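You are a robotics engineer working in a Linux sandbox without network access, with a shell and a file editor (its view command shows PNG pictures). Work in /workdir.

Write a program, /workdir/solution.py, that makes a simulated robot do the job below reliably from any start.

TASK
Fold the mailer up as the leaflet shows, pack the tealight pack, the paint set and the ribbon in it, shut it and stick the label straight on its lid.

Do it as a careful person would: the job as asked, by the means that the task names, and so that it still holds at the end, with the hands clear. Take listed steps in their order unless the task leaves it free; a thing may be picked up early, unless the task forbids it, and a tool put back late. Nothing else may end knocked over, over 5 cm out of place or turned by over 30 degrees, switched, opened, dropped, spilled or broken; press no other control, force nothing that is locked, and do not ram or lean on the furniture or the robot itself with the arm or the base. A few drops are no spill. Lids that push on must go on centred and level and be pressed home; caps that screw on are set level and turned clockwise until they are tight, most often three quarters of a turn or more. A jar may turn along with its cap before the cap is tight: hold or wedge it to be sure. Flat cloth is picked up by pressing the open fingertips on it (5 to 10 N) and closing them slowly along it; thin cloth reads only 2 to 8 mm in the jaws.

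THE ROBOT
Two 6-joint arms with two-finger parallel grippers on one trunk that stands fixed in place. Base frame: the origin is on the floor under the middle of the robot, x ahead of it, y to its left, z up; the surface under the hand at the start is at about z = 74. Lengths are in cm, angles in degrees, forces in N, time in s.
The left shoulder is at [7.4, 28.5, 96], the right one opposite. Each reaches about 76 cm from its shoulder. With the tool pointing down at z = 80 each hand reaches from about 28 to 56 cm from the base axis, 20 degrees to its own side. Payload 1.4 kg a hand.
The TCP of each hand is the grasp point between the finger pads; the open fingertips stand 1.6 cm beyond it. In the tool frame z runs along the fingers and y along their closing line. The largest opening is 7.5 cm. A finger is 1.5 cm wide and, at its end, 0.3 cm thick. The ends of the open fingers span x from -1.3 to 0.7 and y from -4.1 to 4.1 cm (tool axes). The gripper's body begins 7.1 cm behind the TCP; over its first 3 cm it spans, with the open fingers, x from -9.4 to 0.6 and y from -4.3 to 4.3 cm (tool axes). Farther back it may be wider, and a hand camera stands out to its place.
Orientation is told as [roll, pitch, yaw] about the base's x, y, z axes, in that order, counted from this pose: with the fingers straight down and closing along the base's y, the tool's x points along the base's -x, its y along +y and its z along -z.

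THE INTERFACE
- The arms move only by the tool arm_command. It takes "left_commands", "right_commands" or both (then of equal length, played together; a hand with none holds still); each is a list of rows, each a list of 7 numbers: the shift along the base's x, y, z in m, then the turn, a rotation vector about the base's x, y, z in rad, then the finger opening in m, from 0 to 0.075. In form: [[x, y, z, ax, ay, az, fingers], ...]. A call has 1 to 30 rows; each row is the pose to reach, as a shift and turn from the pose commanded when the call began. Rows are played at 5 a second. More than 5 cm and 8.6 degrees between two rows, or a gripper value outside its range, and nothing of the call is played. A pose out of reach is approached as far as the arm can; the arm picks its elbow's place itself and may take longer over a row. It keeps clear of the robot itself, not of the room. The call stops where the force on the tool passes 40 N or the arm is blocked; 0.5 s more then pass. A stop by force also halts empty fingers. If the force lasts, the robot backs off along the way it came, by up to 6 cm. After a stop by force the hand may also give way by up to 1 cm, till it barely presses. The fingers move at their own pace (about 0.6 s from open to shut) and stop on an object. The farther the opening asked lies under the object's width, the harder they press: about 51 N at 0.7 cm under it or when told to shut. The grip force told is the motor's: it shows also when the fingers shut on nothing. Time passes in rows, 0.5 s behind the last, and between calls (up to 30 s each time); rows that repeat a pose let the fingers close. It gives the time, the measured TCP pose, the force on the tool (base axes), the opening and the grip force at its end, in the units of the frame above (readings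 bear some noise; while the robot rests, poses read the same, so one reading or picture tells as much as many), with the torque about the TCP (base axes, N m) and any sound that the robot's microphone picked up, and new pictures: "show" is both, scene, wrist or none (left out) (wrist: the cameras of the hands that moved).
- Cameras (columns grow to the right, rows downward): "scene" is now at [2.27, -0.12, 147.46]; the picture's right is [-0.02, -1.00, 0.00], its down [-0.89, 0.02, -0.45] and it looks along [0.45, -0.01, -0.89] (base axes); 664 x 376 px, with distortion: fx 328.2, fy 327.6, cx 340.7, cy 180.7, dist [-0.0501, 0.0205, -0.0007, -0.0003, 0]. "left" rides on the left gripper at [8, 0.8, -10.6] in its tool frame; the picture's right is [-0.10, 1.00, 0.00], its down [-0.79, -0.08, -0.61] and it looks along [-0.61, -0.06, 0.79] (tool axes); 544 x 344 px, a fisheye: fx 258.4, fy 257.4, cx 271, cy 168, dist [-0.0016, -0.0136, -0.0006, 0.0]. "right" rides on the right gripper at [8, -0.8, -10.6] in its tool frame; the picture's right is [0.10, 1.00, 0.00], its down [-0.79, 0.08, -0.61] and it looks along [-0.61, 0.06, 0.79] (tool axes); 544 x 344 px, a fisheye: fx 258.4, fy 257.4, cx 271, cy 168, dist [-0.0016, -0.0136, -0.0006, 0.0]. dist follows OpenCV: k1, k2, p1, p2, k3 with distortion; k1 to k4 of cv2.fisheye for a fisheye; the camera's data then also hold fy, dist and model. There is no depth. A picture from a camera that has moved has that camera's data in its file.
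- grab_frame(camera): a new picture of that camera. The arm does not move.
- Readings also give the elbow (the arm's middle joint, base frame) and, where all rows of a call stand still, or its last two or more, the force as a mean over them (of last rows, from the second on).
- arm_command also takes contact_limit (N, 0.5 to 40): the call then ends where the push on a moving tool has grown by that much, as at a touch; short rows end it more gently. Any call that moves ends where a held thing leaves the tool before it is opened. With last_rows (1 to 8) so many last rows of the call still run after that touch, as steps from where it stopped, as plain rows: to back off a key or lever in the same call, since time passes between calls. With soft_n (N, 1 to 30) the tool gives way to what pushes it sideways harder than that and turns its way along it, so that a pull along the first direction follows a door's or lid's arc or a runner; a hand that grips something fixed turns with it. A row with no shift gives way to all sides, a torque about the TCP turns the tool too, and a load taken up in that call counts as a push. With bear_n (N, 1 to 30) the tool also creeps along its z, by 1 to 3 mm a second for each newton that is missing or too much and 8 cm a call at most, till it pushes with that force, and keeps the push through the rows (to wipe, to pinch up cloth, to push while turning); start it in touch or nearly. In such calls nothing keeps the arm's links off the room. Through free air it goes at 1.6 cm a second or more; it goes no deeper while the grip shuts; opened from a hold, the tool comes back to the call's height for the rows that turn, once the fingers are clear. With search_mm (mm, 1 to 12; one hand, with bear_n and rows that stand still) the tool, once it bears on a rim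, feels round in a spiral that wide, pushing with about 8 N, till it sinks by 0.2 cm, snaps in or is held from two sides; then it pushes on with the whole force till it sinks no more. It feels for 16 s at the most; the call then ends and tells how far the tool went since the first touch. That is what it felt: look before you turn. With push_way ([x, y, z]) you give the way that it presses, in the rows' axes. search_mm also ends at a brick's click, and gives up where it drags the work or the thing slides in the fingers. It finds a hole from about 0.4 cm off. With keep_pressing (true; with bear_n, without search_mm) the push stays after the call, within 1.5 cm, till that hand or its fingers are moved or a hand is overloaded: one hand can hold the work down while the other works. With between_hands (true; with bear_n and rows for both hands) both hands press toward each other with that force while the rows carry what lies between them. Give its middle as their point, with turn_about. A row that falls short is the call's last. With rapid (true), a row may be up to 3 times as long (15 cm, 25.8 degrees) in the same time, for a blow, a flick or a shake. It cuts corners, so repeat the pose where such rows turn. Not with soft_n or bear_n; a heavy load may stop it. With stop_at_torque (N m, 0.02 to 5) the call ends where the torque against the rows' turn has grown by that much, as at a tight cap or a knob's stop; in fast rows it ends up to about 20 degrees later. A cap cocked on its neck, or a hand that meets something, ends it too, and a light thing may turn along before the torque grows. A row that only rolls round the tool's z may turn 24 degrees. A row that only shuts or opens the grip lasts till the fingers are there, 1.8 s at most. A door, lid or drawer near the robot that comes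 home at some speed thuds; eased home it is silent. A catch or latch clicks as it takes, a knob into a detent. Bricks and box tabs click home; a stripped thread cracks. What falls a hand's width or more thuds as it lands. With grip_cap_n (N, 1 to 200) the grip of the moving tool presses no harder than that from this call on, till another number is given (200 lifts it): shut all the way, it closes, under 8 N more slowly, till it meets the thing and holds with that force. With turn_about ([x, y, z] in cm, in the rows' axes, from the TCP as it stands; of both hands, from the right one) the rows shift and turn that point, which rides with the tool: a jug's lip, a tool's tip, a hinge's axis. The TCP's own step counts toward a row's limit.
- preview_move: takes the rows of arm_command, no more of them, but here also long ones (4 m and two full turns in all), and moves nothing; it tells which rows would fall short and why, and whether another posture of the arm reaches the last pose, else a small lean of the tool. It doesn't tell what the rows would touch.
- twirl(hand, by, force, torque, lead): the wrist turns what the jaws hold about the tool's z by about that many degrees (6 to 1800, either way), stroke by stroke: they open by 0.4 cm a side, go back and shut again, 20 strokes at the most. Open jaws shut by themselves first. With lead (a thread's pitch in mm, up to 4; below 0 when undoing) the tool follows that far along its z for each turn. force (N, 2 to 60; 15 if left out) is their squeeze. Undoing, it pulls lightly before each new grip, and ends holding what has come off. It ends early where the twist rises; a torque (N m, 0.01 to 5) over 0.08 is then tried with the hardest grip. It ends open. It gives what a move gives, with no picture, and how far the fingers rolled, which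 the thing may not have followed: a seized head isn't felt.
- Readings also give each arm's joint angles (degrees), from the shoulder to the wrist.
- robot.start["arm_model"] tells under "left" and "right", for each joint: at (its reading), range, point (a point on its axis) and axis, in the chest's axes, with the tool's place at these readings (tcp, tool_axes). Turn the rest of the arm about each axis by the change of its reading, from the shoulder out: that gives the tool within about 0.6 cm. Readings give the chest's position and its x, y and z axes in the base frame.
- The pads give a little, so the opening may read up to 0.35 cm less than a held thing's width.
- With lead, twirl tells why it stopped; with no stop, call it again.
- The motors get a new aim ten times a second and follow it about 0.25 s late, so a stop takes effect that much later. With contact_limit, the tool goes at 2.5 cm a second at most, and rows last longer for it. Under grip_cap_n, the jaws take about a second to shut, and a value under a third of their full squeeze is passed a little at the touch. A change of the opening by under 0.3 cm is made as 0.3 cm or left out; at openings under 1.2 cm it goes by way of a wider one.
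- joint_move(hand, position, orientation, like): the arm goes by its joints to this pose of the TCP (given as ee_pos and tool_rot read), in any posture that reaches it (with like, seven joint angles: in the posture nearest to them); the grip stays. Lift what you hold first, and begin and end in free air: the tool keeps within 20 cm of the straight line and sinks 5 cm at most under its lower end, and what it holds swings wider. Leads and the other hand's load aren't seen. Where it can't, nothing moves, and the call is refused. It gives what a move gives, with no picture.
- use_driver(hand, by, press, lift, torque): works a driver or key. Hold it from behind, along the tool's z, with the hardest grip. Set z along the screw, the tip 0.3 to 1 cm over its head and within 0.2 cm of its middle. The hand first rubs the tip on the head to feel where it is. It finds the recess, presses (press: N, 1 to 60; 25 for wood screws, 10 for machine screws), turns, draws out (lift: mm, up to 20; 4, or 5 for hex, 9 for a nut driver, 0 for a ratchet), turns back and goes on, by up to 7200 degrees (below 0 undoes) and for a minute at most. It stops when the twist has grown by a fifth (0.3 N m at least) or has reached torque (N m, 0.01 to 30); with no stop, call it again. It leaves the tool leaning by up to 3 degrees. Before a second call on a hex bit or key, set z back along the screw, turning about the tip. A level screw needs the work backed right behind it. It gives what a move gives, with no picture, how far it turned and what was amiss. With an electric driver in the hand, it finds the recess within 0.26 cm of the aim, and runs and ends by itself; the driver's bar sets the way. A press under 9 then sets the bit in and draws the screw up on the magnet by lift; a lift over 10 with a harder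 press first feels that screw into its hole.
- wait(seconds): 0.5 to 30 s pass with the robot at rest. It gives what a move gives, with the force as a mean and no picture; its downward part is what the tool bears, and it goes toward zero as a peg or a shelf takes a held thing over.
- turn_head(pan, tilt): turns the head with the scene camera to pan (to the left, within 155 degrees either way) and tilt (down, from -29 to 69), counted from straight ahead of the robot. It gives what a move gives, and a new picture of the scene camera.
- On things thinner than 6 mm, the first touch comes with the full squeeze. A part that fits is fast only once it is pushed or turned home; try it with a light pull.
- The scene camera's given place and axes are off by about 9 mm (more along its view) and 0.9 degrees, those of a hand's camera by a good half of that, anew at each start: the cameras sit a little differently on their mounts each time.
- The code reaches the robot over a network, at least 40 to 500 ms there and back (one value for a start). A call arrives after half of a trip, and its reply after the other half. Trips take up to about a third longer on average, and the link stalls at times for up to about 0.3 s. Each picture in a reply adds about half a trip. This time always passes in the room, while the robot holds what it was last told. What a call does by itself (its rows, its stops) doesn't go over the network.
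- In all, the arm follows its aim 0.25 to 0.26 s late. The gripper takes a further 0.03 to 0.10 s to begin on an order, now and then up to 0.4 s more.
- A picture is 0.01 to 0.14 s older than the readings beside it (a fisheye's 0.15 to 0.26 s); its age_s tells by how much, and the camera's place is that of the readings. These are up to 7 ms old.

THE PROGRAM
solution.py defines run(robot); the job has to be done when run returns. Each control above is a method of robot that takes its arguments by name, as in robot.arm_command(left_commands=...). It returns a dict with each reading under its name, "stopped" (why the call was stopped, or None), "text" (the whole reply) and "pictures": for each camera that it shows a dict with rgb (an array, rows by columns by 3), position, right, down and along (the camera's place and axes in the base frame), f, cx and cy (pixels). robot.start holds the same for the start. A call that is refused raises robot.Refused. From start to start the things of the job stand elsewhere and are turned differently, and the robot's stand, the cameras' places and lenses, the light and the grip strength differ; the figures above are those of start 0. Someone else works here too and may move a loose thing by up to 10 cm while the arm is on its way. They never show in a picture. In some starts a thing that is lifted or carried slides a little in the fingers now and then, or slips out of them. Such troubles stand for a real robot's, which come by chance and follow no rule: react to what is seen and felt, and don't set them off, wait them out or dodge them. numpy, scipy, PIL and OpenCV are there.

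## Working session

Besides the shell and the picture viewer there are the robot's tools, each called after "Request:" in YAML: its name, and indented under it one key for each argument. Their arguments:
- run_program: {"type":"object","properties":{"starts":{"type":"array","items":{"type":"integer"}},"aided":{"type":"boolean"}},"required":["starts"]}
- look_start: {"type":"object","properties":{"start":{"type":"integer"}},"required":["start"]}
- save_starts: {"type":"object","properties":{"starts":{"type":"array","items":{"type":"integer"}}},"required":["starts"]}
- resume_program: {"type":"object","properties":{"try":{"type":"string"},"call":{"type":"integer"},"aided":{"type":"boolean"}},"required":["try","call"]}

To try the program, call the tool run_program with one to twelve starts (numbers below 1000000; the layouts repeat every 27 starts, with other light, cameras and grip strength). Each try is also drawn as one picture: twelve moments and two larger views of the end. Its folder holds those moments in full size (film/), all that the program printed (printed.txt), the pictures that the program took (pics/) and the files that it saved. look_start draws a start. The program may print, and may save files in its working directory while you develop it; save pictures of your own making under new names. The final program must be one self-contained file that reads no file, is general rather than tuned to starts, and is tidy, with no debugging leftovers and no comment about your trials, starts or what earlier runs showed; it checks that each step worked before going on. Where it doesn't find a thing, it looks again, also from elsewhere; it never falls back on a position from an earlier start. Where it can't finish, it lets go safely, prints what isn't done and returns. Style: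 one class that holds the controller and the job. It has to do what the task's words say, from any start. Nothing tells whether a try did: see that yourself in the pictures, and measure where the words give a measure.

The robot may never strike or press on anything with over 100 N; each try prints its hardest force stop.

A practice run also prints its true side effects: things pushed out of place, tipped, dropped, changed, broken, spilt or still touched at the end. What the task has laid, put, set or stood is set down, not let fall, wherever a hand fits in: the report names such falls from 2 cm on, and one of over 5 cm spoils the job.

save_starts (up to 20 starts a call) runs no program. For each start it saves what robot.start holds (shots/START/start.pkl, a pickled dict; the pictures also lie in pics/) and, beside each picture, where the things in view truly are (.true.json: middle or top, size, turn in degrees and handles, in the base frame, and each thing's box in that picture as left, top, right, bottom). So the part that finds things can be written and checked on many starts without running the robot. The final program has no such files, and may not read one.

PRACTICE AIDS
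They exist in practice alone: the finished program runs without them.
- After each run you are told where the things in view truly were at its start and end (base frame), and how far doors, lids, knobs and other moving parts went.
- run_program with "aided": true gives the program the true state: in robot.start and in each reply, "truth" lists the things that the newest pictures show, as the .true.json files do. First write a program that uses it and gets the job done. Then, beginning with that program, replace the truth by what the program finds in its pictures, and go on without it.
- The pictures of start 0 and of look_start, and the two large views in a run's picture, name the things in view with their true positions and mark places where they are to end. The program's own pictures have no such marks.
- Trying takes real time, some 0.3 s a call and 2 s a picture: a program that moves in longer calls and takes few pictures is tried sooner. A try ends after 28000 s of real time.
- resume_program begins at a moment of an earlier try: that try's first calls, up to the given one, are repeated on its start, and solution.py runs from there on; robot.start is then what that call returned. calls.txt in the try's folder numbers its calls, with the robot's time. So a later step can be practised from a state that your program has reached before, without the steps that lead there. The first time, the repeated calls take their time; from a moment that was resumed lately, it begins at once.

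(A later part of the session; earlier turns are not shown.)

```bash
cd /workdir && cat src/4_fold.py
```

```text
    # ---------------------------------------------------------------- placing the blank, raising the front wall

    def front_hand(self, box):
        """The hand that can best raise the front wall of a blank that lies there, and how far that is within reach."""
        def margin(hand):
            goals = [self.placed(goal, box) for goal in (
                self.straddle(hand, -5, 24, grip=7.4), self.pinch(hand, 50, station=4), self.straddle(hand, 43),
                self.pinch(hand, 120, station=4))]
            return min(self.margin(hand, *goals), np.inf if self.clear_of_trunk(hand, goals[:2]) else -0.1)

        return max(((hand, margin(hand)) for hand in HANDS), key=lambda item: item[1])

    def slide_blank(self):
        """Presses the open fingers on the blank and slides it, turned as it is, till its front wall is within reach."""
        x, y, yaw = self.box
        if x > 38.8 + 0.3 * max(y - 6, 0) and self.front_hand(self.box)[1] > 0:
            return
        spots = [[ahead, np.clip(y, -9, 9), yaw] for ahead in (40, 41, 42)]
        goal = self.choose_place(ROOM_BLANK, next((spot for spot in spots if self.front_hand(spot)[1] > 0), spots[0]))
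        for _ in range(3):
            if np.linalg.norm((goal - self.box)[:2]) < 1.2:
                return
            touches = {hand: waypoint([1, 0, CARD] - 0.65 * rot[:, 0], rot, 7.5, -5 * UP)
                       for hand in HANDS for rot in [lean(hand, 90, 30, 0)]}
            hand = max(HANDS, key=lambda hand: self.margin(hand, *(self.placed(touches[hand], box)
                                                                   for box in (self.box, goal))))
            arm, touch = self.arms[hand], touches[hand]
            self.approach(hand, beside(touch, 8 * UP, free=True))
            self.work(hand, [beside(touch, UP), {**touch, "step": 1}])
            arm.held_box = self.box
            for _ in range(6):
                miss = (goal - self.box) * [1, 1, 0]
                if np.linalg.norm(miss) < 0.5:
                    break
                arm.held_box = arm.held_box + miss * min(1.3, 4 / np.linalg.norm(miss))
                self.work(hand, touch, step=1.2, rest=3)
                self.locate()
            arm.held_box = None
            self.work(hand, [touch, beside(touch, UP), beside(touch, 8 * UP)])
            self.stand_by(hand)
            self.locate()
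        raise RuntimeError("the blank didn't slide to its place")

    def stand_by(self, *hands):
        """Takes hands aside, out of the scene camera's view of the mailer."""
        self.move(step=4, frame=lambda hand: [np.clip(self.box[0], 38, 42), np.clip(self.box[1], -8, 8), 0],
                  **{hand: waypoint([-3, 28 * SIDE[hand], 17], lean(hand, 45, 25, 15), free=True) for hand in hands})

    def approach(self, hand, path, *loose):
        """Brings a hand near the mailer, and follows it if it has been moved meanwhile."""
        for _ in range(3):
            self.work(hand, path, step=3.5, rest=2)
            if self.locate(*loose) < 1.5:
                return

    @staticmethod
    def front_axes(hand, angle):
        """The ways up the front wall, into the mailer and along the crease away from that hand."""
        return np.array([[-cos(angle), 0, sin(angle)], [sin(angle), 0, cos(angle)], [0, -SIDE[hand], 0]])

    def straddle(self, hand, angle, press=0, lift=0, span=6.8, **more):
        """One finger stands on the base just behind the front crease, the other at the front wall's edge."""
        up, into, along = self.front_axes(hand, angle)
        rot, heel = facing(along * sin(25) - into * cos(25), -along), [-5.05, 0, CARD] - 4 * along
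        tip, force = heel + up * span / 2 - 0.65 * rot[:, 0], [3 if lift else 0, 0, -press]
        return waypoint(tip, rot, push=np.r_[force, np.cross(heel - tip, force) + [0, lift, 0]], **more)

    def pinch(self, hand, angle, press=0, lift=0, height=3.25, station=6, **more):
        """The fingers have the front wall between them, press its crease on the table and bend it with lift."""
        up, _, along = self.front_axes(hand, angle)
        force = -press * UP
        return waypoint([-5.62, 0, CARD / 2] - station * along + height * up,
                        facing(along * sin(30) - up * cos(30), -along),
                        push=np.r_[force, np.cross(-height * up, force) + [0, lift, 0]], **more)

    def lift_front_edge(self, hand, tilt, squeeze):
        """Nips the flat front wall between its edge and the base and tilts it up; tells whether it came."""
        top = next((angle for angle in (51, 47, 43)
                    if self.margin(hand, self.placed(self.straddle(hand, angle), self.box)) > 0.5), 39)
        flat = self.straddle(hand, tilt, span=7.2, grip=7.4)
        self.approach(hand, beside(flat, 7 * UP, free=True), "front")
        self.work(hand, beside(flat, 1.5 * UP))
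        self.settle(hand)
        self.work(hand, [{**flat, "step": 0.7}, self.straddle(hand, tilt, 20, span=7.2, grip=7.4)])
        self.work(hand, [dict(grip=6.9), dict(rows=2), self.straddle(hand, tilt + 1.5, 24, grip=6.9, rows=2)],
                  grip_cap_n=squeeze)
        self.work(hand, dict(grip=0), rest=5)
        self.work(hand, [self.straddle(hand, angle, 24, min(28, 10 + 2 * angle), rows=3)
                         for angle in np.linspace(3, top, 8)], rest=10)
        lifted = self.width(hand) > 5
        self.work(hand, self.straddle(hand, top, 10, grip=7.5), rest=4)
        self.work(hand, [self.straddle(hand, top, grip=7.5), beside(self.straddle(hand, 30, grip=7.5), 5 * UP)],
                  grip_cap_n=200)
        self.angles["front"] = 25 if lifted else 8
        self.locate("front")
        return self.angles["front"] > 15

    def carry(self, hand, hold):
        """The hand that has the mailer in this hold carries it to its place, and again if it has slid or slipped."""
        arm, goal = self.arms[hand], self.place
        hold = beside(hold, (self.local(self.where(hand)) - hold["tip"]) * UP)
        for _ in range(3):
            if (abs(self.place - self.box) < [0.8, 1.2, 3]).all() or self.width(hand) < 0.12:
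                break
            lifted = beside(hold, 0.5 * UP, step=1.2)
            self.work(hand, lifted)
            self.box, arm.held_box = self.place, goal
            self.work(hand, lifted, rest=2)
            self.settle(hand)
            self.work(hand, {**hold, "push": -6 * UP}, rest=2)
            self.locate()
            goal = goal + np.clip(self.place - self.box, [-2, -2, -6], [2, 2, 6])
        if self.width(hand) < 0.12:
            raise RuntimeError("the mailer slipped out of the fingers")

    def bend_front(self, hand):
        """Takes the lifted front wall between the fingers and bends it well over; tells whether it was caught."""
        def pinch(*args, **more):
            return self.pinch(hand, *args, station=4, **more)

        slope = np.clip(self.angles["front"] + 29, 48, 60)
        under = -0.8 * self.front_axes(hand, slope)[1]
        self.work(hand, [pinch(70, height=10, grip=5.4), beside(pinch(slope, height=7.3, grip=5.4), 1.4 * under),
                         beside(pinch(slope, height=3.5, grip=5.4), under, step=1)])
        self.work(hand, pinch(slope, 2, 20, 3.5, rows=5), rest=5)
        pinched = self.width(hand) > 0.12
        if pinched:
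            self.work(hand, [pinch(angle, 6, 30, 3.5) for angle in range(65, 121, 5)], rest=3)
            self.work(hand, [pinch(angle, 0, 0, 3.8) for angle in (110, 100, 90)])
            self.angles["front"], height = 90, self.where(hand)[2] - TABLE
            self.locate()
            self.carry(hand, pinch(90))
            self.work(hand, [pinch(angle, 2, 0, height) for angle in (90, 78, 70, 64)])
            self.angles["front"] = 62
        self.release_front(hand, 62, 4)
        return pinched

    def hold_front(self):
        """The left hand takes the front wall, unless it has it, and holds it upright on the table at its place."""
        for _ in range(3):
            if self.arms["left"].held_box is not None:
                break
            self.approach("left", self.pinch("left", max(self.angles["front"], 75), height=13, grip=3, free=True))
            angle = self.angles["front"]
            self.work("left", self.pinch("left", angle, height=7.3, grip=3))
            self.settle("left")
            self.work("left", [self.pinch("left", angle, grip=3, step=1.5), dict(grip=0, rows=2)], rest=3)
            if 0.12 < self.width("left") < 0.7:
                self.arms["left"].held_box, self.angles["front"] = self.box, 90
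                self.work("left", [self.pinch("left", to, 6, 18 * (angle < 80)) for to in np.linspace(angle, 90, 3)])
            else:
                self.release_front("left", angle)
        if self.arms["left"].held_box is None:
            raise RuntimeError("the front wall can't be held")
        self.locate()
        self.carry("left", self.pinch("left", 90))
        self.work("left", self.pinch("left", 87, 10, 16))

    def release_front(self, hand="left", angle=90, station=6):
        self.work(hand, [dict(push=(0, 0, 0)), dict(grip=3.2)], rest=3)
        self.work(hand, [self.pinch(hand, angle, height=7.5, station=station, grip=3.2),
                         self.pinch(hand, max(angle, 75), height=13, station=station, grip=3.2)])
        self.arms[hand].held_box = None

    def fold_front(self):
        """Bends the front wall so far that it can be held by its faces."""
        self.place = self.choose_place(ROOM_RIGHT, [39.5, np.clip(self.box[1], -1, 3), 0], 1.1)
        for tilt, squeeze in ((-5, 13), (-6, 16), (-4, 11)):
            self.locate("front")
            self.slide_blank()
            hand = self.front_hand(self.box)[0]
            self.stand_by(*HANDS)
            bent = (self.angles["front"] > 15 or self.lift_front_edge(hand, tilt, squeeze)) and self.bend_front(hand)
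            if hand == "right" or not bent:
                self.stand_by(hand)
            if bent:
                self.locate("front")
                return
        raise RuntimeError("the front wall's edge can't be lifted")

    # ---------------------------------------------------------------- back wall, ears and side walls

    def under_lid(self, angle, effort=1):
        """The right fingertips push the lid, and with it the back wall, from behind."""
        radius, yaw, out, back, gap = (np.interp(angle, [23, 45, 65, 90, 120], keys) for keys in (
            [16.2, 12.6, 10.5, 9.8, 8.3], [13, 7, 3, 0, 0], [70, 70, 70, 66, 55], [4, 4, 3, 0, 0],
            [1.6, 1.5, 1.3, 0.9, 0.5]))
        return self.poke("lid", 5.62 + radius, -6, {"back": angle}, turn([0, 0, -yaw]) @ lean("right", 0, out, back),
                         gap, effort * (0.24 * angle + 4.2) / radius)

    def behind_back(self, angle, force):
        out, gap = (np.interp(angle, [90, 120, 150, 165], keys) for keys in ([58, 50, 26, 12], [0.8, 0.5, 0.3, 0.2]))
        return self.poke("back", 10.92, -5, {"back": angle}, lean("right", 0, out, 0), gap, force)

    def fold_back(self):
        """Tips the blank to get under the lid, and bends the back wall so far over that it stays upright."""
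        def hold(*args):
            return self.pinch("left", *args)

        self.hold_front()
        self.work("left", hold(80, 0, 8))
        self.locate()
        under = self.under_lid(23, 0)
        self.work(left=[rolled(hold(80, 0, 8), roll, 14.6) for roll in (8, 16, 24)], right=backed(under, 12, free=True))
        self.work("right", under)
        self.work(left=[rolled(hold(80, 0, 8), 16, 14.6), rolled(hold(82, 0, 10), 8, 14.6), hold(85, 12, 15)],
                  right=[under, under, self.under_lid(23)])
        self.work(left=hold(90, 12, 35), right=[self.under_lid(angle) for angle in (33, 45, 60, 75, 88, 100)])
        self.work(left=[hold(80, 10, 18), hold(65, 8, 5), hold(58, 6, 5), hold(56, 4, 5)],
                  right=[self.under_lid(110), *(self.behind_back(angle, angle / 20) for angle in (120, 130, 140))])
        for angle, force in ((150, 12), (158, 17), (161, 20), (163, 22), (166, 24), (168, 27)):
            self.work("right", self.behind_back(angle, force), rest=3)
            u, _, height = self.local(self.where("right"))
            behind = np.linalg.norm(self.arms["right"].sent[0] - self.read_pose("right")[0])
            if atan(height, u - 5.62) > 156.5 or behind > 12:
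                break
        self.work("right", {}, rest=12)
        self.work(right=[*(self.behind_back(angle, (angle - 80) / 15) for angle in (150, 135, 120, 105)),
                         self.under_lid(85, 0), self.under_lid(65, 0), backed(self.under_lid(65), 10)],
                  left=[hold(56, 4, 5), hold(60, 7, 5), hold(66, 10, 10), hold(75, 10, 14), hold(90, 10, 18)])
        self.angles.update(back=92, lid=-12, left_back_ear=-33, right_back_ear=-33)
        self.locate("lid", "left_back_ear", "right_back_ear")

    def fold_flap(self, name, fold):
        """Folds an ear or a wing, and once more if it hasn't stayed."""
        for _ in range(2):
            fold(name.split("_")[0])
            self.angles[name] = 90
            self.locate("lid")
            if self.is_bent(name):
                return
        raise RuntimeError("it doesn't stay bent")

    def fold_front_ear(self, hand):
        ear = hand + "_front_ear"

        def push(angle, force=0):
            return self.poke(ear, -8.62, 12.95 * SIDE[hand], {"front": 90, ear: angle}, lean(hand, 90, 25, 0),
                             np.interp(angle, [90, 150], [0.9, 0.5]), force)

        self.steady_for(hand)
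        self.approach(hand, backed(push(-25), 9, free=True))
        self.work(hand, [push(-25), *(push(angle, 1 + angle / 70) for angle in [*range(0, 166, 15), 170])], rest=4)
        self.work(hand, [*map(push, (150, 130, 110, 90, 70)), backed(push(70), 9)])

    def fold_back_ear(self, hand):
        """Swings the ear forward from behind, then takes a new hold to push it round to the inside."""
        ear, side = hand + "_back_ear", SIDE[hand]

        def swing(angle, force=0):
            yaw, out, back, u, v, gap = (np.interp(angle, [-25, 5, 50, 90], keys) for keys in (
                [0, -10, -15, -15], [55, 52, 52, 56], [0, 0, 3, 8], [7.1, 7.1, 7.5, 8], [11.9, 12.4, 13.1, 13.25],
                [1.2, 1.1, 1, 0.9]))
            return self.poke(ear, u, v * side, {"back": 89, ear: angle}, lean(hand, yaw, out, back), gap, force)

        def push(angle, force=0):
            out, back, u, wall, gap = (np.interp(angle, [20, 60, 90, 120, 150], keys) for keys in (
                [30, 28, 25, 22, 20], [28, 25, 22, 22, 22], [9, 9, 8.8, 8.4, 7.8], [88, 88, 86, 82, 79],
                [1.5, 1.7, 1.6, 1, 0.5]))
            return self.poke(ear, u, 13.25 * side, {"back": wall, ear: angle}, lean(hand, 100, out, back), gap, force)

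        behind = {**swing(-25), "tip": np.array([10.8, 12 * side, 1.7])}
        self.steady_for(hand)
        self.approach(hand, beside(behind, [-3, 8 * side, 12], free=True), "lid")
        self.work(hand, [beside(behind, [0, 3.5 * side, 9]), beside(behind, [0, side, 2.5]), behind,
                         *(swing(angle, 0.5 + angle / 70) for angle in (-20, 5, 25, 45, 65, 85))], rest=2)
        self.work(hand, [swing(60), swing(30), beside(swing(20), [0, 2.5 * side, 8]), backed(push(20), 9), push(20)])
        self.work(hand, [push(angle, 1 + angle / 70) for angle in (40, 60, 75, 90, 105, 120, 135, 150)], rest=8)
        self.work(hand, [*map(push, (130, 110, 90, 70)), backed(push(70), 8)])

    def straighten_back(self):
        """Sets the back wall upright by the lid's edge, and bends the right wing back out of the side flap's way."""
        def fork(lid, yaw, grip, gap, force=0):
            rot = turn([0, 0, yaw]) @ sideways("right", 50, lid)
            return self.poke("lid", 16.5, -7.9, {"back": 83, "lid": lid}, rot, gap, force, grip, 1)

        around, loose = fork(-15, 0, 7.5, 4.5), fork(-12, 0, 5.5, 2.8)
        self.hold_front()
        self.work("right", [beside(around, [0, -10, 2], free=True), around, fork(-8, 15, 3.5, 0.8),
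                            fork(-3, 25, 0.9, 0.15, 2)], rest=4)
        self.work("right", [fork(-8, 15, 4, 1.8), loose, beside(loose, [0, -10, 2])])
        self.angles["left_back_ear"] = -33
        self.locate("lid")

    @staticmethod
    def wall_grip(hand, height=2.2, press=0, **more):
        """The fingers reach down on both sides of that hand's finished side wall."""
        return waypoint([-0.3, 9.47 * SIDE[hand], height], lean(hand, 0, 0, 32), push=-press * UP, **more)

    def side_poke(self, hand, outer, inner, out, grip, gap, force, radius=4.3):
        """The inner finger pushes the side flap's last panel, with its first and its other creases bent this far."""
        angles = {hand + "_outer": outer, hand + "_top": inner / 2, hand + "_inner": inner / 2}
        return self.poke(hand + "_inner", -1.3, SIDE[hand] * (16.83 + radius), angles, lean(hand, 0, out, 34), gap,
                         force, grip, SIDE[hand], step=1.2)

    def lift_side(self, hand):
        """Tips the mailer to get under the side flap and raises it."""
        holder, under = OTHER[hand], self.side_poke(hand, 20, 12, 50, 0, 1, 0, 4)
        if holder == "left":
            tip_up = [rolled(self.pinch(holder, 82, 0, 8), angle, 14.6) for angle in (8, 16)]
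            set_down = [rolled(self.pinch(holder, 86, 0, 15), 8, 14.6), self.pinch(holder, 86, 12, 18)]
        else:
            tip_up = [rolled(self.wall_grip(holder, press=3), angle, -9.97) for angle in (7, 14)]
            set_down = [rolled(self.wall_grip(holder, press=5), 7, -9.97), self.wall_grip(holder, press=10)]
        aside = waypoint([-3, 30 * SIDE[hand], 16], under["rot"], free=True)
        self.work(**{holder: tip_up, hand: [aside, backed(under, 7)]})
        self.work(hand, under)
        self.work(holder, set_down)
        self.angles.update({f"{hand}_outer": 17, f"{hand}_top": 8, f"{hand}_inner": 7})
        self.locate()

    def roll_side(self, hand):
        """Rolls the side flap over the ears; if it has sprung back curled, the outer finger first sets it upright."""
        def prop(outer, out, grip, gap, force):
            return self.poke(hand + "_outer", -1.3, 14.4 * SIDE[hand], {hand + "_outer": outer},
                             lean(hand, 0, out, 34), gap, force, grip, -SIDE[hand], step=1.2)

        roll = partial(self.side_poke, hand)
        if self.angles.get(hand + "_outer", 0) < 30:
            self.lift_side(hand)
            path = [roll(45, 25, 45, 0, 0.8, 0.8), roll(70, 40, 35, 0, 0.6, 1.2), roll(88, 55, 25, 2, 0.4, 1.6),
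                    roll(90, 80, 20, 6, 0.3, 2), roll(90, 105, 15, 5.8, 0.3, 2)]
        else:
            path = [prop(40, 52, 7.5, 1.8, 0), prop(55, 48, 7.5, 0.5, 1), prop(75, 38, 7.5, 0.3, 2),
                    prop(90, 25, 6.5, 0.2, 3), prop(90, 13, 5, 0.2, 3)]
            self.approach(hand, backed(path[0], 6, free=True, step=3))
        self.angles.update({f"{hand}_outer": 46, f"{hand}_top": 50, f"{hand}_inner": 50})
        self.work(hand, path + [roll(90, 130, 10, 4.6, 0.3, 1), self.wall_grip(hand, 2.6, 1, grip=3.8)])

    def press_tabs(self, hand):
        """The fingers keep the rolled wall shut while the palm presses its top, till both tabs click into the base."""
        def palm(height, press=0, **more):
            return waypoint([2.8, 9.47 * SIDE[hand], height], lean(hand, 0, 0, 45), **more,
                            push=[0, 0, -press, 0, -6.5 * press, 0])

        self.clicks = 0
        for height in (2.6, 3.4, 2.4, 3.4):
            self.work(hand, palm(height, grip=3.4), rest=2, grip_cap_n=200)
            self.work(hand, palm(height), rest=3)
            if not 0.5 < self.width(hand) < 1.3:
                continue
            self.work(hand, palm(1.6, 2), rest=4, grip_cap_n=4)
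            for press in (14, 20, 26):
                if self.clicks < 2:
                    self.work(hand, palm(1.2, press), rest=3)
            self.work(hand, palm(2))
            if self.clicks >= 2:
                self.work(hand, palm(2.2, grip=2), rest=2, grip_cap_n=200)
                self.work(hand, palm(1.2, 22, grip=2), rest=3)
                self.work(hand, [palm(2.4, grip=3), self.wall_grip(hand, 4, grip=3), self.wall_grip(hand, 9, grip=3)])
                self.angles.update({f"{hand}_{name}": 90 for name in ("outer", "top", "inner")})
                return
        self.work(hand, [palm(2.6, grip=4), self.wall_grip(hand, 3, grip=5), self.side_poke(hand, 80, 105, 15, 6, 1, 0),
                         self.side_poke(hand, 50, 85, 25, 6, 2, 0)], grip_cap_n=200)
        raise RuntimeError(f"the {hand} wall's tabs didn't click home")

    def fold_side(self, hand):
        self.steady_for(hand)
        self.roll_side(hand)
        self.press_tabs(hand)
        self.locate("lid")

    def hold_tray(self):
        """The right hand takes the finished side wall, unless it has it, and holds the mailer down at its place."""
        for _ in range(3):
            if self.arms["right"].held_box is not None:
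                break
            self.approach("right", self.wall_grip("right", 9, grip=3, free=True), "lid")
            self.work("right", self.wall_grip("right", grip=3, step=1.5))
            self.work("right", self.wall_grip("right"), rest=3)
            if 0.5 < self.width("right") < 1.3:
                self.arms["right"].held_box = self.box
            else:
                self.let_go_of_tray()
        if self.arms["right"].held_box is None:
            raise RuntimeError("the side wall can't be held")
        self.locate()
        self.carry("right", self.wall_grip("right"))
        self.work("right", self.wall_grip("right", press=10))

    def steady_for(self, hand):
        """The other hand holds the mailer down while this one folds."""
        return self.hold_front() if hand == "right" else self.hold_tray()

    def let_go_of_tray(self):
        self.work("right", [self.wall_grip("right"), dict(grip=3)], rest=2)
        self.work("right", self.wall_grip("right", 10, grip=3))
        self.arms["right"].held_box = None

    def change_hands(self):
        if self.arms["left"].held_box is not None:
            self.release_front()
        self.stand_by(*HANDS)
        self.place = self.choose_place(ROOM_LEFT, [39, np.clip(self.box[1], -6, 2), 0])
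        self.hold_tray()

    def place_tray(self):
        """Sees to it that the finished mailer stands free where both arms reach it well."""
        if self.arms["right"].held_box is not None:
            self.stand_by("left")
            self.let_go_of_tray()
        self.place = self.choose_place(ROOM_TRAY, [40, np.clip(self.box[1], -6, -1), 0], shoulder=-1)
        if (abs(self.place - self.box) > [1.5, 2, 5]).any():
            self.hold_tray()
            self.let_go_of_tray()
            self.park("right")
```

```bash
cd /workdir && cat src/1_head.py src/2_motion.py
```

```text
"""Folds a roll-end mailer from its flat blank, packs three things in it, shuts it and labels its lid.

Lengths are in cm, angles in degrees and forces in N. The mailer's frame has its origin on the table under the middle
of the base panel, u toward the lid and v to the left. A waypoint is a dict with the fingertips' place (tip), the
tool's axes (rot), the opening (grip) and the force and torque that the soft arm is to exert there (push).
"""
import re
from contextlib import suppress
from functools import partial
from types import SimpleNamespace

import cv2
import numpy as np
from scipy.ndimage import map_coordinates
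from scipy.optimize import least_squares, minimize
from scipy.spatial.transform import Rotation

HANDS = ("left", "right")
SIDE = {"left": 1, "right": -1}
OTHER = {"left": "right", "right": "left"}
UP = np.array([0.0, 0.0, 1.0])
TABLE = 74.0

JOINTS = [0, 1, 3, 4, 5, 6]
DOWN = np.diag([-1.0, 1.0, -1.0])
TIP = np.array([0.0, 0.0, 1.6])
WRIST = np.array([4.4, 0.0, 16.63])
CAMERA = np.array([8.0, 0.0, -12.2])
UPPER_ARM, FOREARM = 26.4, np.hypot(6, 24.5)
TIP_CORNERS = np.array([[0.67, 3.95, 1.6], [0.67, -3.95, 1.6]])
FRICTION = np.array([0.17, 0.68, 0.45, 0.3, 0.35, 0.33])
STIFFNESS = np.array([80.0, 80.0, 80.0, 10.0, 10.0, 10.0])

CARD = 0.29
LID_TOP = 6.6
# Panels of the flat blank: parent, the way from the crease to the free edge, corners (the first lies on the crease).
PANELS = {
    "base": (None, None, [(-5.62, -9.82), (5.62, -9.82), (5.62, 9.82), (-5.62, 9.82)]),
    "front": ("base", (-1, 0), [(-5.62, -9.45), (-11.85, -9.45), (-11.85, 9.45), (-5.62, 9.45)]),
    "back": ("base", (1, 0), [(5.62, -9.45), (11.93, -9.45), (11.93, 9.45), (5.62, 9.45)]),
    "lid": ("back", (1, 0), [(11.93, -8.62), (22.95, -8.62), (22.95, 8.62), (11.93, 8.62)]),
    "tuck": ("lid", (1, 0), [(22.95, -8.2), (27, -8.2), (28.1, -7.6), (28.55, -6.4), (28.55, 6.4), (28.1, 7.6),
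                             (27, 8.2), (22.95, 8.2)])}
SIDE_PANELS = {
    "front_ear": ("front", [(-5.9, 9.45), (-5.9, 14.6), (-10.3, 14.6), (-11.6, 12.2), (-11.6, 9.45)]),
    "back_ear": ("back", [(5.9, 9.45), (5.9, 14.6), (10.3, 14.6), (11.7, 12.2), (11.7, 9.45)]),
    "wing": ("lid", [(12.2, 8.62), (13.2, 10.8), (15, 12.7), (17.5, 13.8), (20.5, 13.8), (22.6, 8.62)]),
    "outer": ("base", [(-5.65, 9.82), (-5.65, 16.14), (5.65, 16.14), (5.65, 9.82)]),
    "top": ("{}_outer", [(-5.5, 16.14), (-5.3, 16.83), (5.3, 16.83), (5.5, 16.14)]),
    "inner": ("{}_top", [(-5.3, 16.83), (-5.1, 22.9), (5.1, 22.9), (5.3, 16.83)])}
PANELS.update({f"{hand}_{name}": (parent.format(hand), (0, side), [(u, side * v) for u, v in corners])
               for hand, side in SIDE.items() for name, (parent, corners) in SIDE_PANELS.items()})
RIMS = {name: np.vstack([np.linspace(a, b, int(np.hypot(*np.subtract(b, a)) / 0.6) + 1, endpoint=False)
                         for a, b in zip(corners, np.roll(corners, -1, 0))])
        for name, (_, _, corners) in PANELS.items()}
FLAT = np.vstack(list(RIMS.values()))
# Points of the table that have to be free for the blank, to fold its right and left side, and to pack and shut it.
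ROOM_BLANK = FLAT[FLAT[:, 0] > -4]
ROOM_RIGHT = np.vstack([ROOM_BLANK, [(u, -24) for u in range(3, 22, 3)], [(-3.5, 24)]])
ROOM_LEFT = np.array([(u, 28 if u > 3 else 34.5) for u in range(-3, 21, 3)] + [(u, -11) for u in (-3, 0, 3, 6)])
ROOM_TRAY = np.array([(u, v) for u in (-3, 0, 3, 6) for v in (-11, 11)])

# Each thing's size, how well a picture has to match it, and the height that it is expected to lie at; for those to
# pack, their place across the mailer and the tool's outward lean there.
SIZES = {"tealight pack": (8.2, 4.2, 2.0), "paint set": (8.8, 3.2, 2.0), "ribbon": (5.2, 5.2, 1.8),
         "label": (6.6, 9.0, 0.0)}
LEAST_MATCH = {"tealight pack": 0.65, "paint set": 0.45, "ribbon": 0.45, "label": 0.55}
BOARD, FEEDER = 0.9, 7.5
PLACES = {"tealight pack": (5.2, 8), "paint set": (-5.3, -8), "ribbon": (-0.3, 0)}


def sin(angle):
    return np.sin(np.radians(angle))


def cos(angle):
    return np.cos(np.radians(angle))


def acos(value):
    return np.degrees(np.arccos(np.clip(value, -1, 1)))


def atan(y, x):
    return np.degrees(np.arctan2(y, x))


def turn(vector):
    """Rotation matrix of a rotation vector."""
    return cv2.Rodrigues(np.radians(np.asarray(vector, float)))[0]


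def turn_of(matrix):
    """Rotation vector of a rotation matrix."""
    return Rotation.from_matrix(matrix).as_rotvec(degrees=True)


def rpy(roll, pitch, yaw):
    return turn([0, 0, yaw]) @ turn([0, pitch, 0]) @ turn([roll, 0, 0]) @ DOWN


def facing(z, x):
    """Tool axes with the fingers along z and the camera toward x."""
    x = x - z * (z @ x)
    x = x / np.linalg.norm(x)
    return np.array([x, np.cross(z, x), z]).T


def lean(hand, yaw, out, back):
    """Tool axes with the camera turned outward by yaw and the wrist leaning out and back toward the robot."""
    return turn([-SIDE[hand] * out, -back, 0]) @ turn([0, 0, -SIDE[hand] * yaw]) @ DOWN


def sideways(hand, out, back):
    """Tool axes of a hand that reaches in from its side, with the jaws closing along u tilted up by back."""
    return turn([0, -back, 0]) @ lean(hand, 90, out, 0)


def label_grip(dip):
    """Tool axes of the left hand that has the label's near left corner between its fingers, dipping forward."""
    return turn([0, dip, 0]) @ turn([0, 0, -35]) @ facing(np.array([1.0, 0, 0]), np.array([0, -1.0, 0]))


def waypoint(tip, rot, grip=0.0, push=(0, 0, 0), **more):
    return dict(tip=np.asarray(tip, float), rot=rot, grip=grip, push=push, **more)


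def beside(goal, shift, **more):
    return {**goal, "tip": goal["tip"] + shift, "push": (0, 0, 0), **more}


def backed(goal, distance, **more):
    return beside(goal, -distance * goal["rot"][:, 2], **more)


def rolled(goal, angle, v):
    """The waypoint of a hand that tips the mailer over the line on the table at v."""
    spin = turn([-np.sign(v) * angle, 0, 0])
    return {**goal, "tip": spin @ (goal["tip"] - [0, v, 0]) + [0, v, 0], "rot": spin @ goal["rot"]}


class Job:
    def __init__(self, robot):
        self.robot = robot
        self.reply = robot.start
        self.arms = {hand: self.make_arm(hand) for hand in HANDS}
        self.scene_error = np.zeros(6)
        self.box = self.place = self.filled = self.taken_from = self.slip = None
        self.angles, self.to_pack = {}, list(PLACES)
        self.clicks = 0

    # ---------------------------------------------------------------- kinematics

    def make_arm(self, hand):
        side = SIDE[hand]
        arm = SimpleNamespace(
            hand=hand, limits=np.array(self.robot.start["arm_model"][hand]["range"])[JOINTS],
            points=np.array([[6, 0, 91.9], [8, 0, 96], [8, 0, 122.4], [2, 0, 146.9], [2, 0, 154.29], [2, 0, 154.29]])
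            + [0, 30 * side, 0], axes=np.array([[0, 0, -side], *[[0, 1, 0]] * 3, [-side, 0, 0], [0, 1, 0]], float),
            error=np.zeros(21), lag=np.array([-FRICTION, FRICTION]), way=np.zeros(6),
            grip=min(self.width(hand), 7.5), push=np.zeros(6), held_box=None, sent=self.read_pose(hand))
        arm.q = self.solve(arm, *arm.sent)[0]
        return arm

    @staticmethod
    def fk(arm, q):
        """TCP, tool axes, joint points and joint axes as the motors read them."""
        rot, shift, points, axes = np.eye(3), np.zeros(3), [], []
        for point, axis, angle in zip(arm.points, arm.axes, q):
            points.append(rot @ point + shift)
            axes.append(rot @ axis)
            rot = rot @ turn(axis * angle)
            shift = points[-1] - rot @ point
        rot = rot @ turn([90 * SIDE[arm.hand], 0, 0])
        return points[-1] + rot @ WRIST, rot, np.array(points), np.array(axes)

    @staticmethod
    def solve(arm, tcp, rot):
        """Joint readings for a pose of the TCP, and the reach that is left."""
        side, wrist = SIDE[arm.hand], tcp - rot @ WRIST - [6, 30 * SIDE[arm.hand], 96]
        swing = atan(wrist[1], wrist[0])
        rot = turn([0, 0, -swing]) @ rot
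        pitch, bend = atan(rot[0, 2], rot[2, 2]) % 360, acos(-side * rot[1, 2])
        out, up = np.hypot(*wrist[:2]) - 2 - 7.39 * sin(pitch), wrist[2] - 7.39 * cos(pitch)
        elbow = max(acos((out ** 2 + up ** 2 - UPPER_ARM ** 2 - FOREARM ** 2) / (2 * UPPER_ARM * FOREARM)), 5)
        shoulder = atan(out, up) - atan(FOREARM * sin(elbow), UPPER_ARM + FOREARM * cos(elbow))
        elbow += atan(6, 24.5)
        x = turn([side * bend, 0, 0]) @ turn([0, -pitch, 0]) @ rot[:, 0]
        return (np.array([-side * swing, shoulder, elbow, pitch - shoulder - elbow, bend, atan(-x[2], x[0])]),
                UPPER_ARM + FOREARM - np.hypot(out, up))

    def true_pose(self, arm, q, error=None):
        """Where the fingertips truly are at these joint readings."""
        error = arm.error if error is None else error
        tcp, rot = self.fk(arm, q + error[:6])[:2]
        mount = turn(error[9:12])
        rot = mount @ rot
        return arm.points[0] + mount @ (tcp - arm.points[0]) + error[6:9] + rot @ (TIP + error[18:21]), rot

    def ik(self, arm, tip, rot):
        """Joint readings that truly put the fingertips at this pose, and about how far it is within reach."""
        error = arm.error
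        mount = turn(error[9:12])
        tcp = arm.points[0] + mount.T @ (tip - rot @ (TIP + error[18:21]) - error[6:9] - arm.points[0])
        q, slack = self.solve(arm, tcp, mount.T @ rot)
        q -= error[:6]
        return q, min(slack, np.minimum(q - arm.limits[:, 0], arm.limits[:, 1] - q).min() / 4)

    def margin(self, hand, *goals):
        return min(self.ik(self.arms[hand], goal["tip"], goal["rot"])[1] for goal in goals)

    def read_pose(self, hand):
        return np.array(self.reply[hand + "_ee_pos"]), rpy(*self.reply[hand + "_tool_rot"])

    def read_joints(self, hand):
        return self.solve(self.arms[hand], *self.read_pose(hand))[0]

    def width(self, hand):
        return self.reply[hand + "_grip_width"]

    def where(self, hand):
        return self.true_pose(self.arms[hand], self.read_joints(hand))[0]

    def aim(self, hand):
        arm = self.arms[hand]
        return waypoint(*self.true_pose(arm, arm.q), arm.grip)

    # ---------------------------------------------------------------- motion

    def command_for(self, arm):
        """The row to command so that the soft joints come to arm.q and push with arm.push."""
        at, rot, points, axes = self.fk(arm, arm.q)
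        torque = np.cross(axes, (at + rot @ TIP - points) / 100) @ arm.push[:3] + axes @ arm.push[3:] / 100
        q = arm.q + arm.lag[0] + (arm.lag[1] - arm.lag[0]) * (arm.way + 1) / 2 + np.degrees(torque / STIFFNESS)
        return *self.fk(arm, np.clip(q, arm.limits[:, 0] + 0.5, arm.limits[:, 1] - 0.5))[:2], arm.grip

    def leg(self, arm, goal, step):
        """The rows that a waypoint needs, and the joint readings along a straight or (if free) a swung way to it."""
        tip, rot = self.true_pose(arm, arm.q)
        shift, spin = goal.get("tip", tip) - tip, turn_of(goal.get("rot", rot) @ rot.T)
        pace, first = goal.get("step", step), arm.q

        def straight(part):
            q, margin = self.ik(arm, tip + part * shift, turn(part * spin) @ rot)
            if margin < -2.5:
                raise RuntimeError(f"the {arm.hand} hand can't reach {np.round(tip + part * shift)}")
            return np.clip(q, arm.limits[:, 0] + 1, arm.limits[:, 1] - 1)

        last = straight(1)
        rows = max(goal.get("rows", 1), np.linalg.norm(shift) / pace, np.linalg.norm(spin) / min(6.0, 4 * pace),
                   abs(last - first).max() / 7)
        return rows, (lambda part: first + part * (last - first)) if goal.get("free") else straight

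    def move(self, step=2.5, rest=1, frame=None, **paths):
        """Moves one or both hands through waypoints, in the base frame or in the one that frame gives for a hand."""
        options = {key: paths.pop(key) for key in list(paths) if key not in HANDS}
        paths = {hand: path if isinstance(path, list) else [path] for hand, path in paths.items()}
        rows, before = {hand: [] for hand in paths}, {hand: dict(vars(self.arms[hand])) for hand in paths}
        try:
            for index in range(max(map(len, paths.values()))):
                goals = {hand: path[index] if index < len(path) else {} for hand, path in paths.items()}
                self.add_rows(rows, {hand: self.placed(goal, frame(hand)) if frame else goal
                                     for hand, goal in goals.items()}, step)
        except RuntimeError:
            for hand, state in before.items():
                vars(self.arms[hand]).update(state)
            raise
        self.play({hand: poses + poses[-1:] * rest for hand, poses in rows.items()}, **options)

    def add_rows(self, rows, goals, step):
        legs, count = {}, 1
        for hand, goal in goals.items():
            arm = self.arms[hand]
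            needed, joints = self.leg(arm, goal, step)
            extra = np.r_[goal.get("push", arm.push), 0, 0, 0][:6] - arm.push
            legs[hand] = joints, arm.push, extra, arm.grip, goal.get("grip", arm.grip) - arm.grip
            count = max(count, needed, np.linalg.norm(extra[:3]) / 2.5)
        count = int(np.ceil(count - 0.01))
        for part in np.arange(1, count + 1) / count:
            for hand, (joints, push, extra, grip, wider) in legs.items():
                arm, q = self.arms[hand], joints(part)
                arm.way = np.clip(arm.way + (q - arm.q) / 0.1, -1, 1)
                arm.q, arm.push, arm.grip = q, push + part * extra, grip + part * wider
                rows[hand].append(self.command_for(arm))

    def commands(self, rows, margin=0.0):
        """The first rows as arm_command takes them, or nearer to the robot by a margin."""
        def row(origin, axes, tcp, rot, grip):
            return [*((tcp - origin - [margin, 0, margin / 2]) / 100), *np.radians(turn_of(rot @ axes.T)),
                    np.clip(grip, 0, 7.5) / 100]

        return {hand + "_commands": [row(*self.arms[hand].sent, *pose) for pose in poses[:30]]
                for hand, poses in rows.items()}

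    def within_reach(self, rows):
        """Shifts those of the first rows that would come too near the robot's body or the other arm."""
        for _ in range(10):
            rows = self.in_short_steps(rows)
            text = self.robot.preview_move(**self.commands(rows, 0.6))["text"]
            faults = re.findall(r"(left|right) hand would fall short: row ([\d, ]+)(.*)", text)
            if not faults:
                return rows
            for hand, numbers, reason in faults:
                for index in map(int, numbers.split(",")):
                    tcp, rot, grip = rows[hand][index - 1]
                    way = np.array([2, 0, 1] if "body" in reason else [0, SIDE[hand], 0] if "other arm" in reason
                                   else [40, 20 * SIDE[hand], 90] - tcp)
                    rows[hand][index - 1] = tcp + 0.6 * way / np.linalg.norm(way), rot, grip
        self.halt()
        raise RuntimeError("a move is out of reach")

    def clear_of_trunk(self, hand, goals):
        arm = self.arms[hand]
        poses = [self.command_for(SimpleNamespace(**{
            **vars(arm), "q": self.ik(arm, goal["tip"], goal["rot"])[0], "push": goal["push"], "grip": goal["grip"]}))
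            for goal in goals]
        return "body" not in self.robot.preview_move(**self.commands({hand: poses}, 0.6))["text"]

    def halt(self):
        """Takes the plan back to where the arms have got to."""
        for hand, arm in self.arms.items():
            arm.q, arm.push = self.read_joints(hand), np.zeros(6)

    def play(self, rows, **options):
        """Sends rows to the robot; goes on after a slight shortfall, and once after a stop that leaves no force."""
        stops = 0
        while len(next(iter(rows.values()))):
            rows = self.within_reach(rows)
            self.reply = self.robot.arm_command(**self.commands(rows), **options)
            text, stop = self.reply["text"], self.reply["stopped"]
            self.clicks += sum(heard.count("click") for heard in re.findall("heard:.*", text))
            short = re.search(r"row (\d+).*short by ([\d.]+) cm and ([\d.]+) degrees", text)
            done = int(short[1]) if short else 30
            for hand, poses in rows.items():
                self.arms[hand].sent = poses[:done][-1][:2]
            if stop or short and (float(short[2]) > 0.6 or float(short[3]) > 8):
                stops += "left the tool" not in (stop or "")
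                for hand, arm in self.arms.items():
                    arm.sent = self.read_pose(hand)
                    rows.setdefault(hand, [self.command_for(arm)] * len(poses))
                row = re.search(r"row (\d+)", stop or "")
                if not row or stops > 1 or stops and max(map(self.strain, HANDS)) > 8:
                    self.halt()
                    raise RuntimeError(f"a move was cut short: {stop or 'out of reach'}")
                done = max(int(row[1]) - 1, 0)
            rows = {hand: poses[done:] for hand, poses in rows.items()}

    def strain(self, hand):
        """How much harder the hand pushes than it is meant to."""
        return np.linalg.norm(self.reply[hand + "_wrist_force"]) - np.linalg.norm(self.arms[hand].push[:3])

    def in_short_steps(self, rows):
        """Puts further rows between those that lie farther apart than a row can go."""
        last, short = {hand: self.arms[hand].sent for hand in rows}, {hand: [] for hand in rows}
        for poses in zip(*rows.values()):
            steps = [(tcp - last[hand][0], turn_of(rot @ last[hand][1].T)) for hand, (tcp, rot, _) in zip(rows, poses)]
            count = 1 + int(max(max(np.linalg.norm(shift) / 4.8, np.linalg.norm(spin) / 8.2) for shift, spin in steps))
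            for hand, (shift, spin), pose in zip(rows, steps, poses):
                short[hand] += [(last[hand][0] + shift * part, turn(spin * part) @ last[hand][1], pose[2])
                                for part in np.arange(1, count + 1) / count]
                last[hand] = pose
        return short

    def settle(self, hand):
        """Learns how far each joint trails and takes out what is left of the miss, unless the hand is held back."""
        arm, usual = self.arms[hand], np.array([-FRICTION, FRICTION])
        lag, strain = arm.lag.copy(), self.strain(hand)
        for _ in range(3):
            if np.linalg.norm(self.where(hand) - self.aim(hand)["tip"]) < 0.1:
                return
            for joint, miss in enumerate(arm.q - self.read_joints(hand)):
                if abs(arm.way[joint]) == 1 and abs(miss) < 1.5:
                    arm.lag[int(arm.way[joint] > 0), joint] += miss
                if abs(miss) > 0.06:
                    arm.way[joint] = np.sign(miss)
            arm.lag = np.clip(arm.lag, usual - 1, usual + 1)
            self.play({hand: [self.command_for(arm)] * 2})
            if self.strain(hand) > strain + 5:
                arm.lag = lag
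                return self.play({hand: [self.command_for(arm)] * 2})

    def park(self, *hands):
        """Takes hands well aside and opens them, unless one has the label."""
        self.move(step=4, **{hand: waypoint([30, 42 * SIDE[hand], 96], DOWN, 7.5 * (self.slip is None), free=True)
                             for hand in hands})

    # ---------------------------------------------------------------- the mailer's frame

    @staticmethod
    def at(points, box):
        """Base-frame place of points in the frame that stands on the table at box (x, y, yaw)."""
        return np.asarray(points, float) @ turn([0, 0, box[2]]).T + [box[0], box[1], TABLE]

    def local(self, points):
        return (np.asarray(points, float) - [*self.box[:2], TABLE]) @ turn([0, 0, self.box[2]])

    def placed(self, goal, box):
        spin, goal = turn([0, 0, box[2]]), dict(goal)
        if "tip" in goal:
            goal["tip"], goal["rot"] = self.at(goal["tip"], box), spin @ goal["rot"]
        if "push" in goal:
            goal["push"] = (np.reshape(goal["push"], (-1, 3)) @ spin.T).ravel()
        return goal

    def box_for(self, hand):
        """The mailer's place; a hand that holds it keeps the one that it took hold in or has carried it to."""
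        held = self.arms[hand].held_box
        return self.box if held is None else held

    def work(self, hand=None, path=None, **more):
        """Moves through waypoints in the mailer's frame."""
        self.move(frame=self.box_for, **({hand: path} if hand else {}), **more)

    def drive(self, hand, goal, tolerance=0.5):
        """Goes to a waypoint against a crease, the harder the farther it falls short; gives what is still missing."""
        self.work(hand, goal)
        arm = self.arms[hand]
        way = arm.push[:3] / np.linalg.norm(arm.push[:3])
        for left in range(4, -1, -1):
            miss = (self.aim(hand)["tip"] - self.where(hand)) @ way
            if miss < tolerance or not left:
                return miss
            self.move(**{hand: dict(push=arm.push[:3] + way * min(1.3 * miss, 2.5))})

    @staticmethod
    def folded(name, points, angles):
        """Mailer-frame place of points of a panel, given as in the flat blank with their height over its middle."""
        points = np.asarray(points, float)
        while name != "base":
            parent, (du, dv), corners = PANELS[name]
            if angles.get(name):
                crease = np.r_[corners[0], 0]
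                points = (points - crease) @ turn(np.array([dv, -du, 0]) * angles[name]).T + crease
            name = parent
        return points + [0, 0, CARD / 2]

    def poke(self, name, u, v, angles, rot, gap, force=0.0, grip=0.0, finger=0, **more):
        """The waypoint where the fingertips, or one of them, push the outside of a panel folded to these angles."""
        point, ahead = self.folded(name, [(u, v, -gap), (u, v, 1 - gap)], angles)
        return waypoint(point + finger * rot[:, 1] * grip / 2, rot, grip, force * (ahead - point), **more)
```

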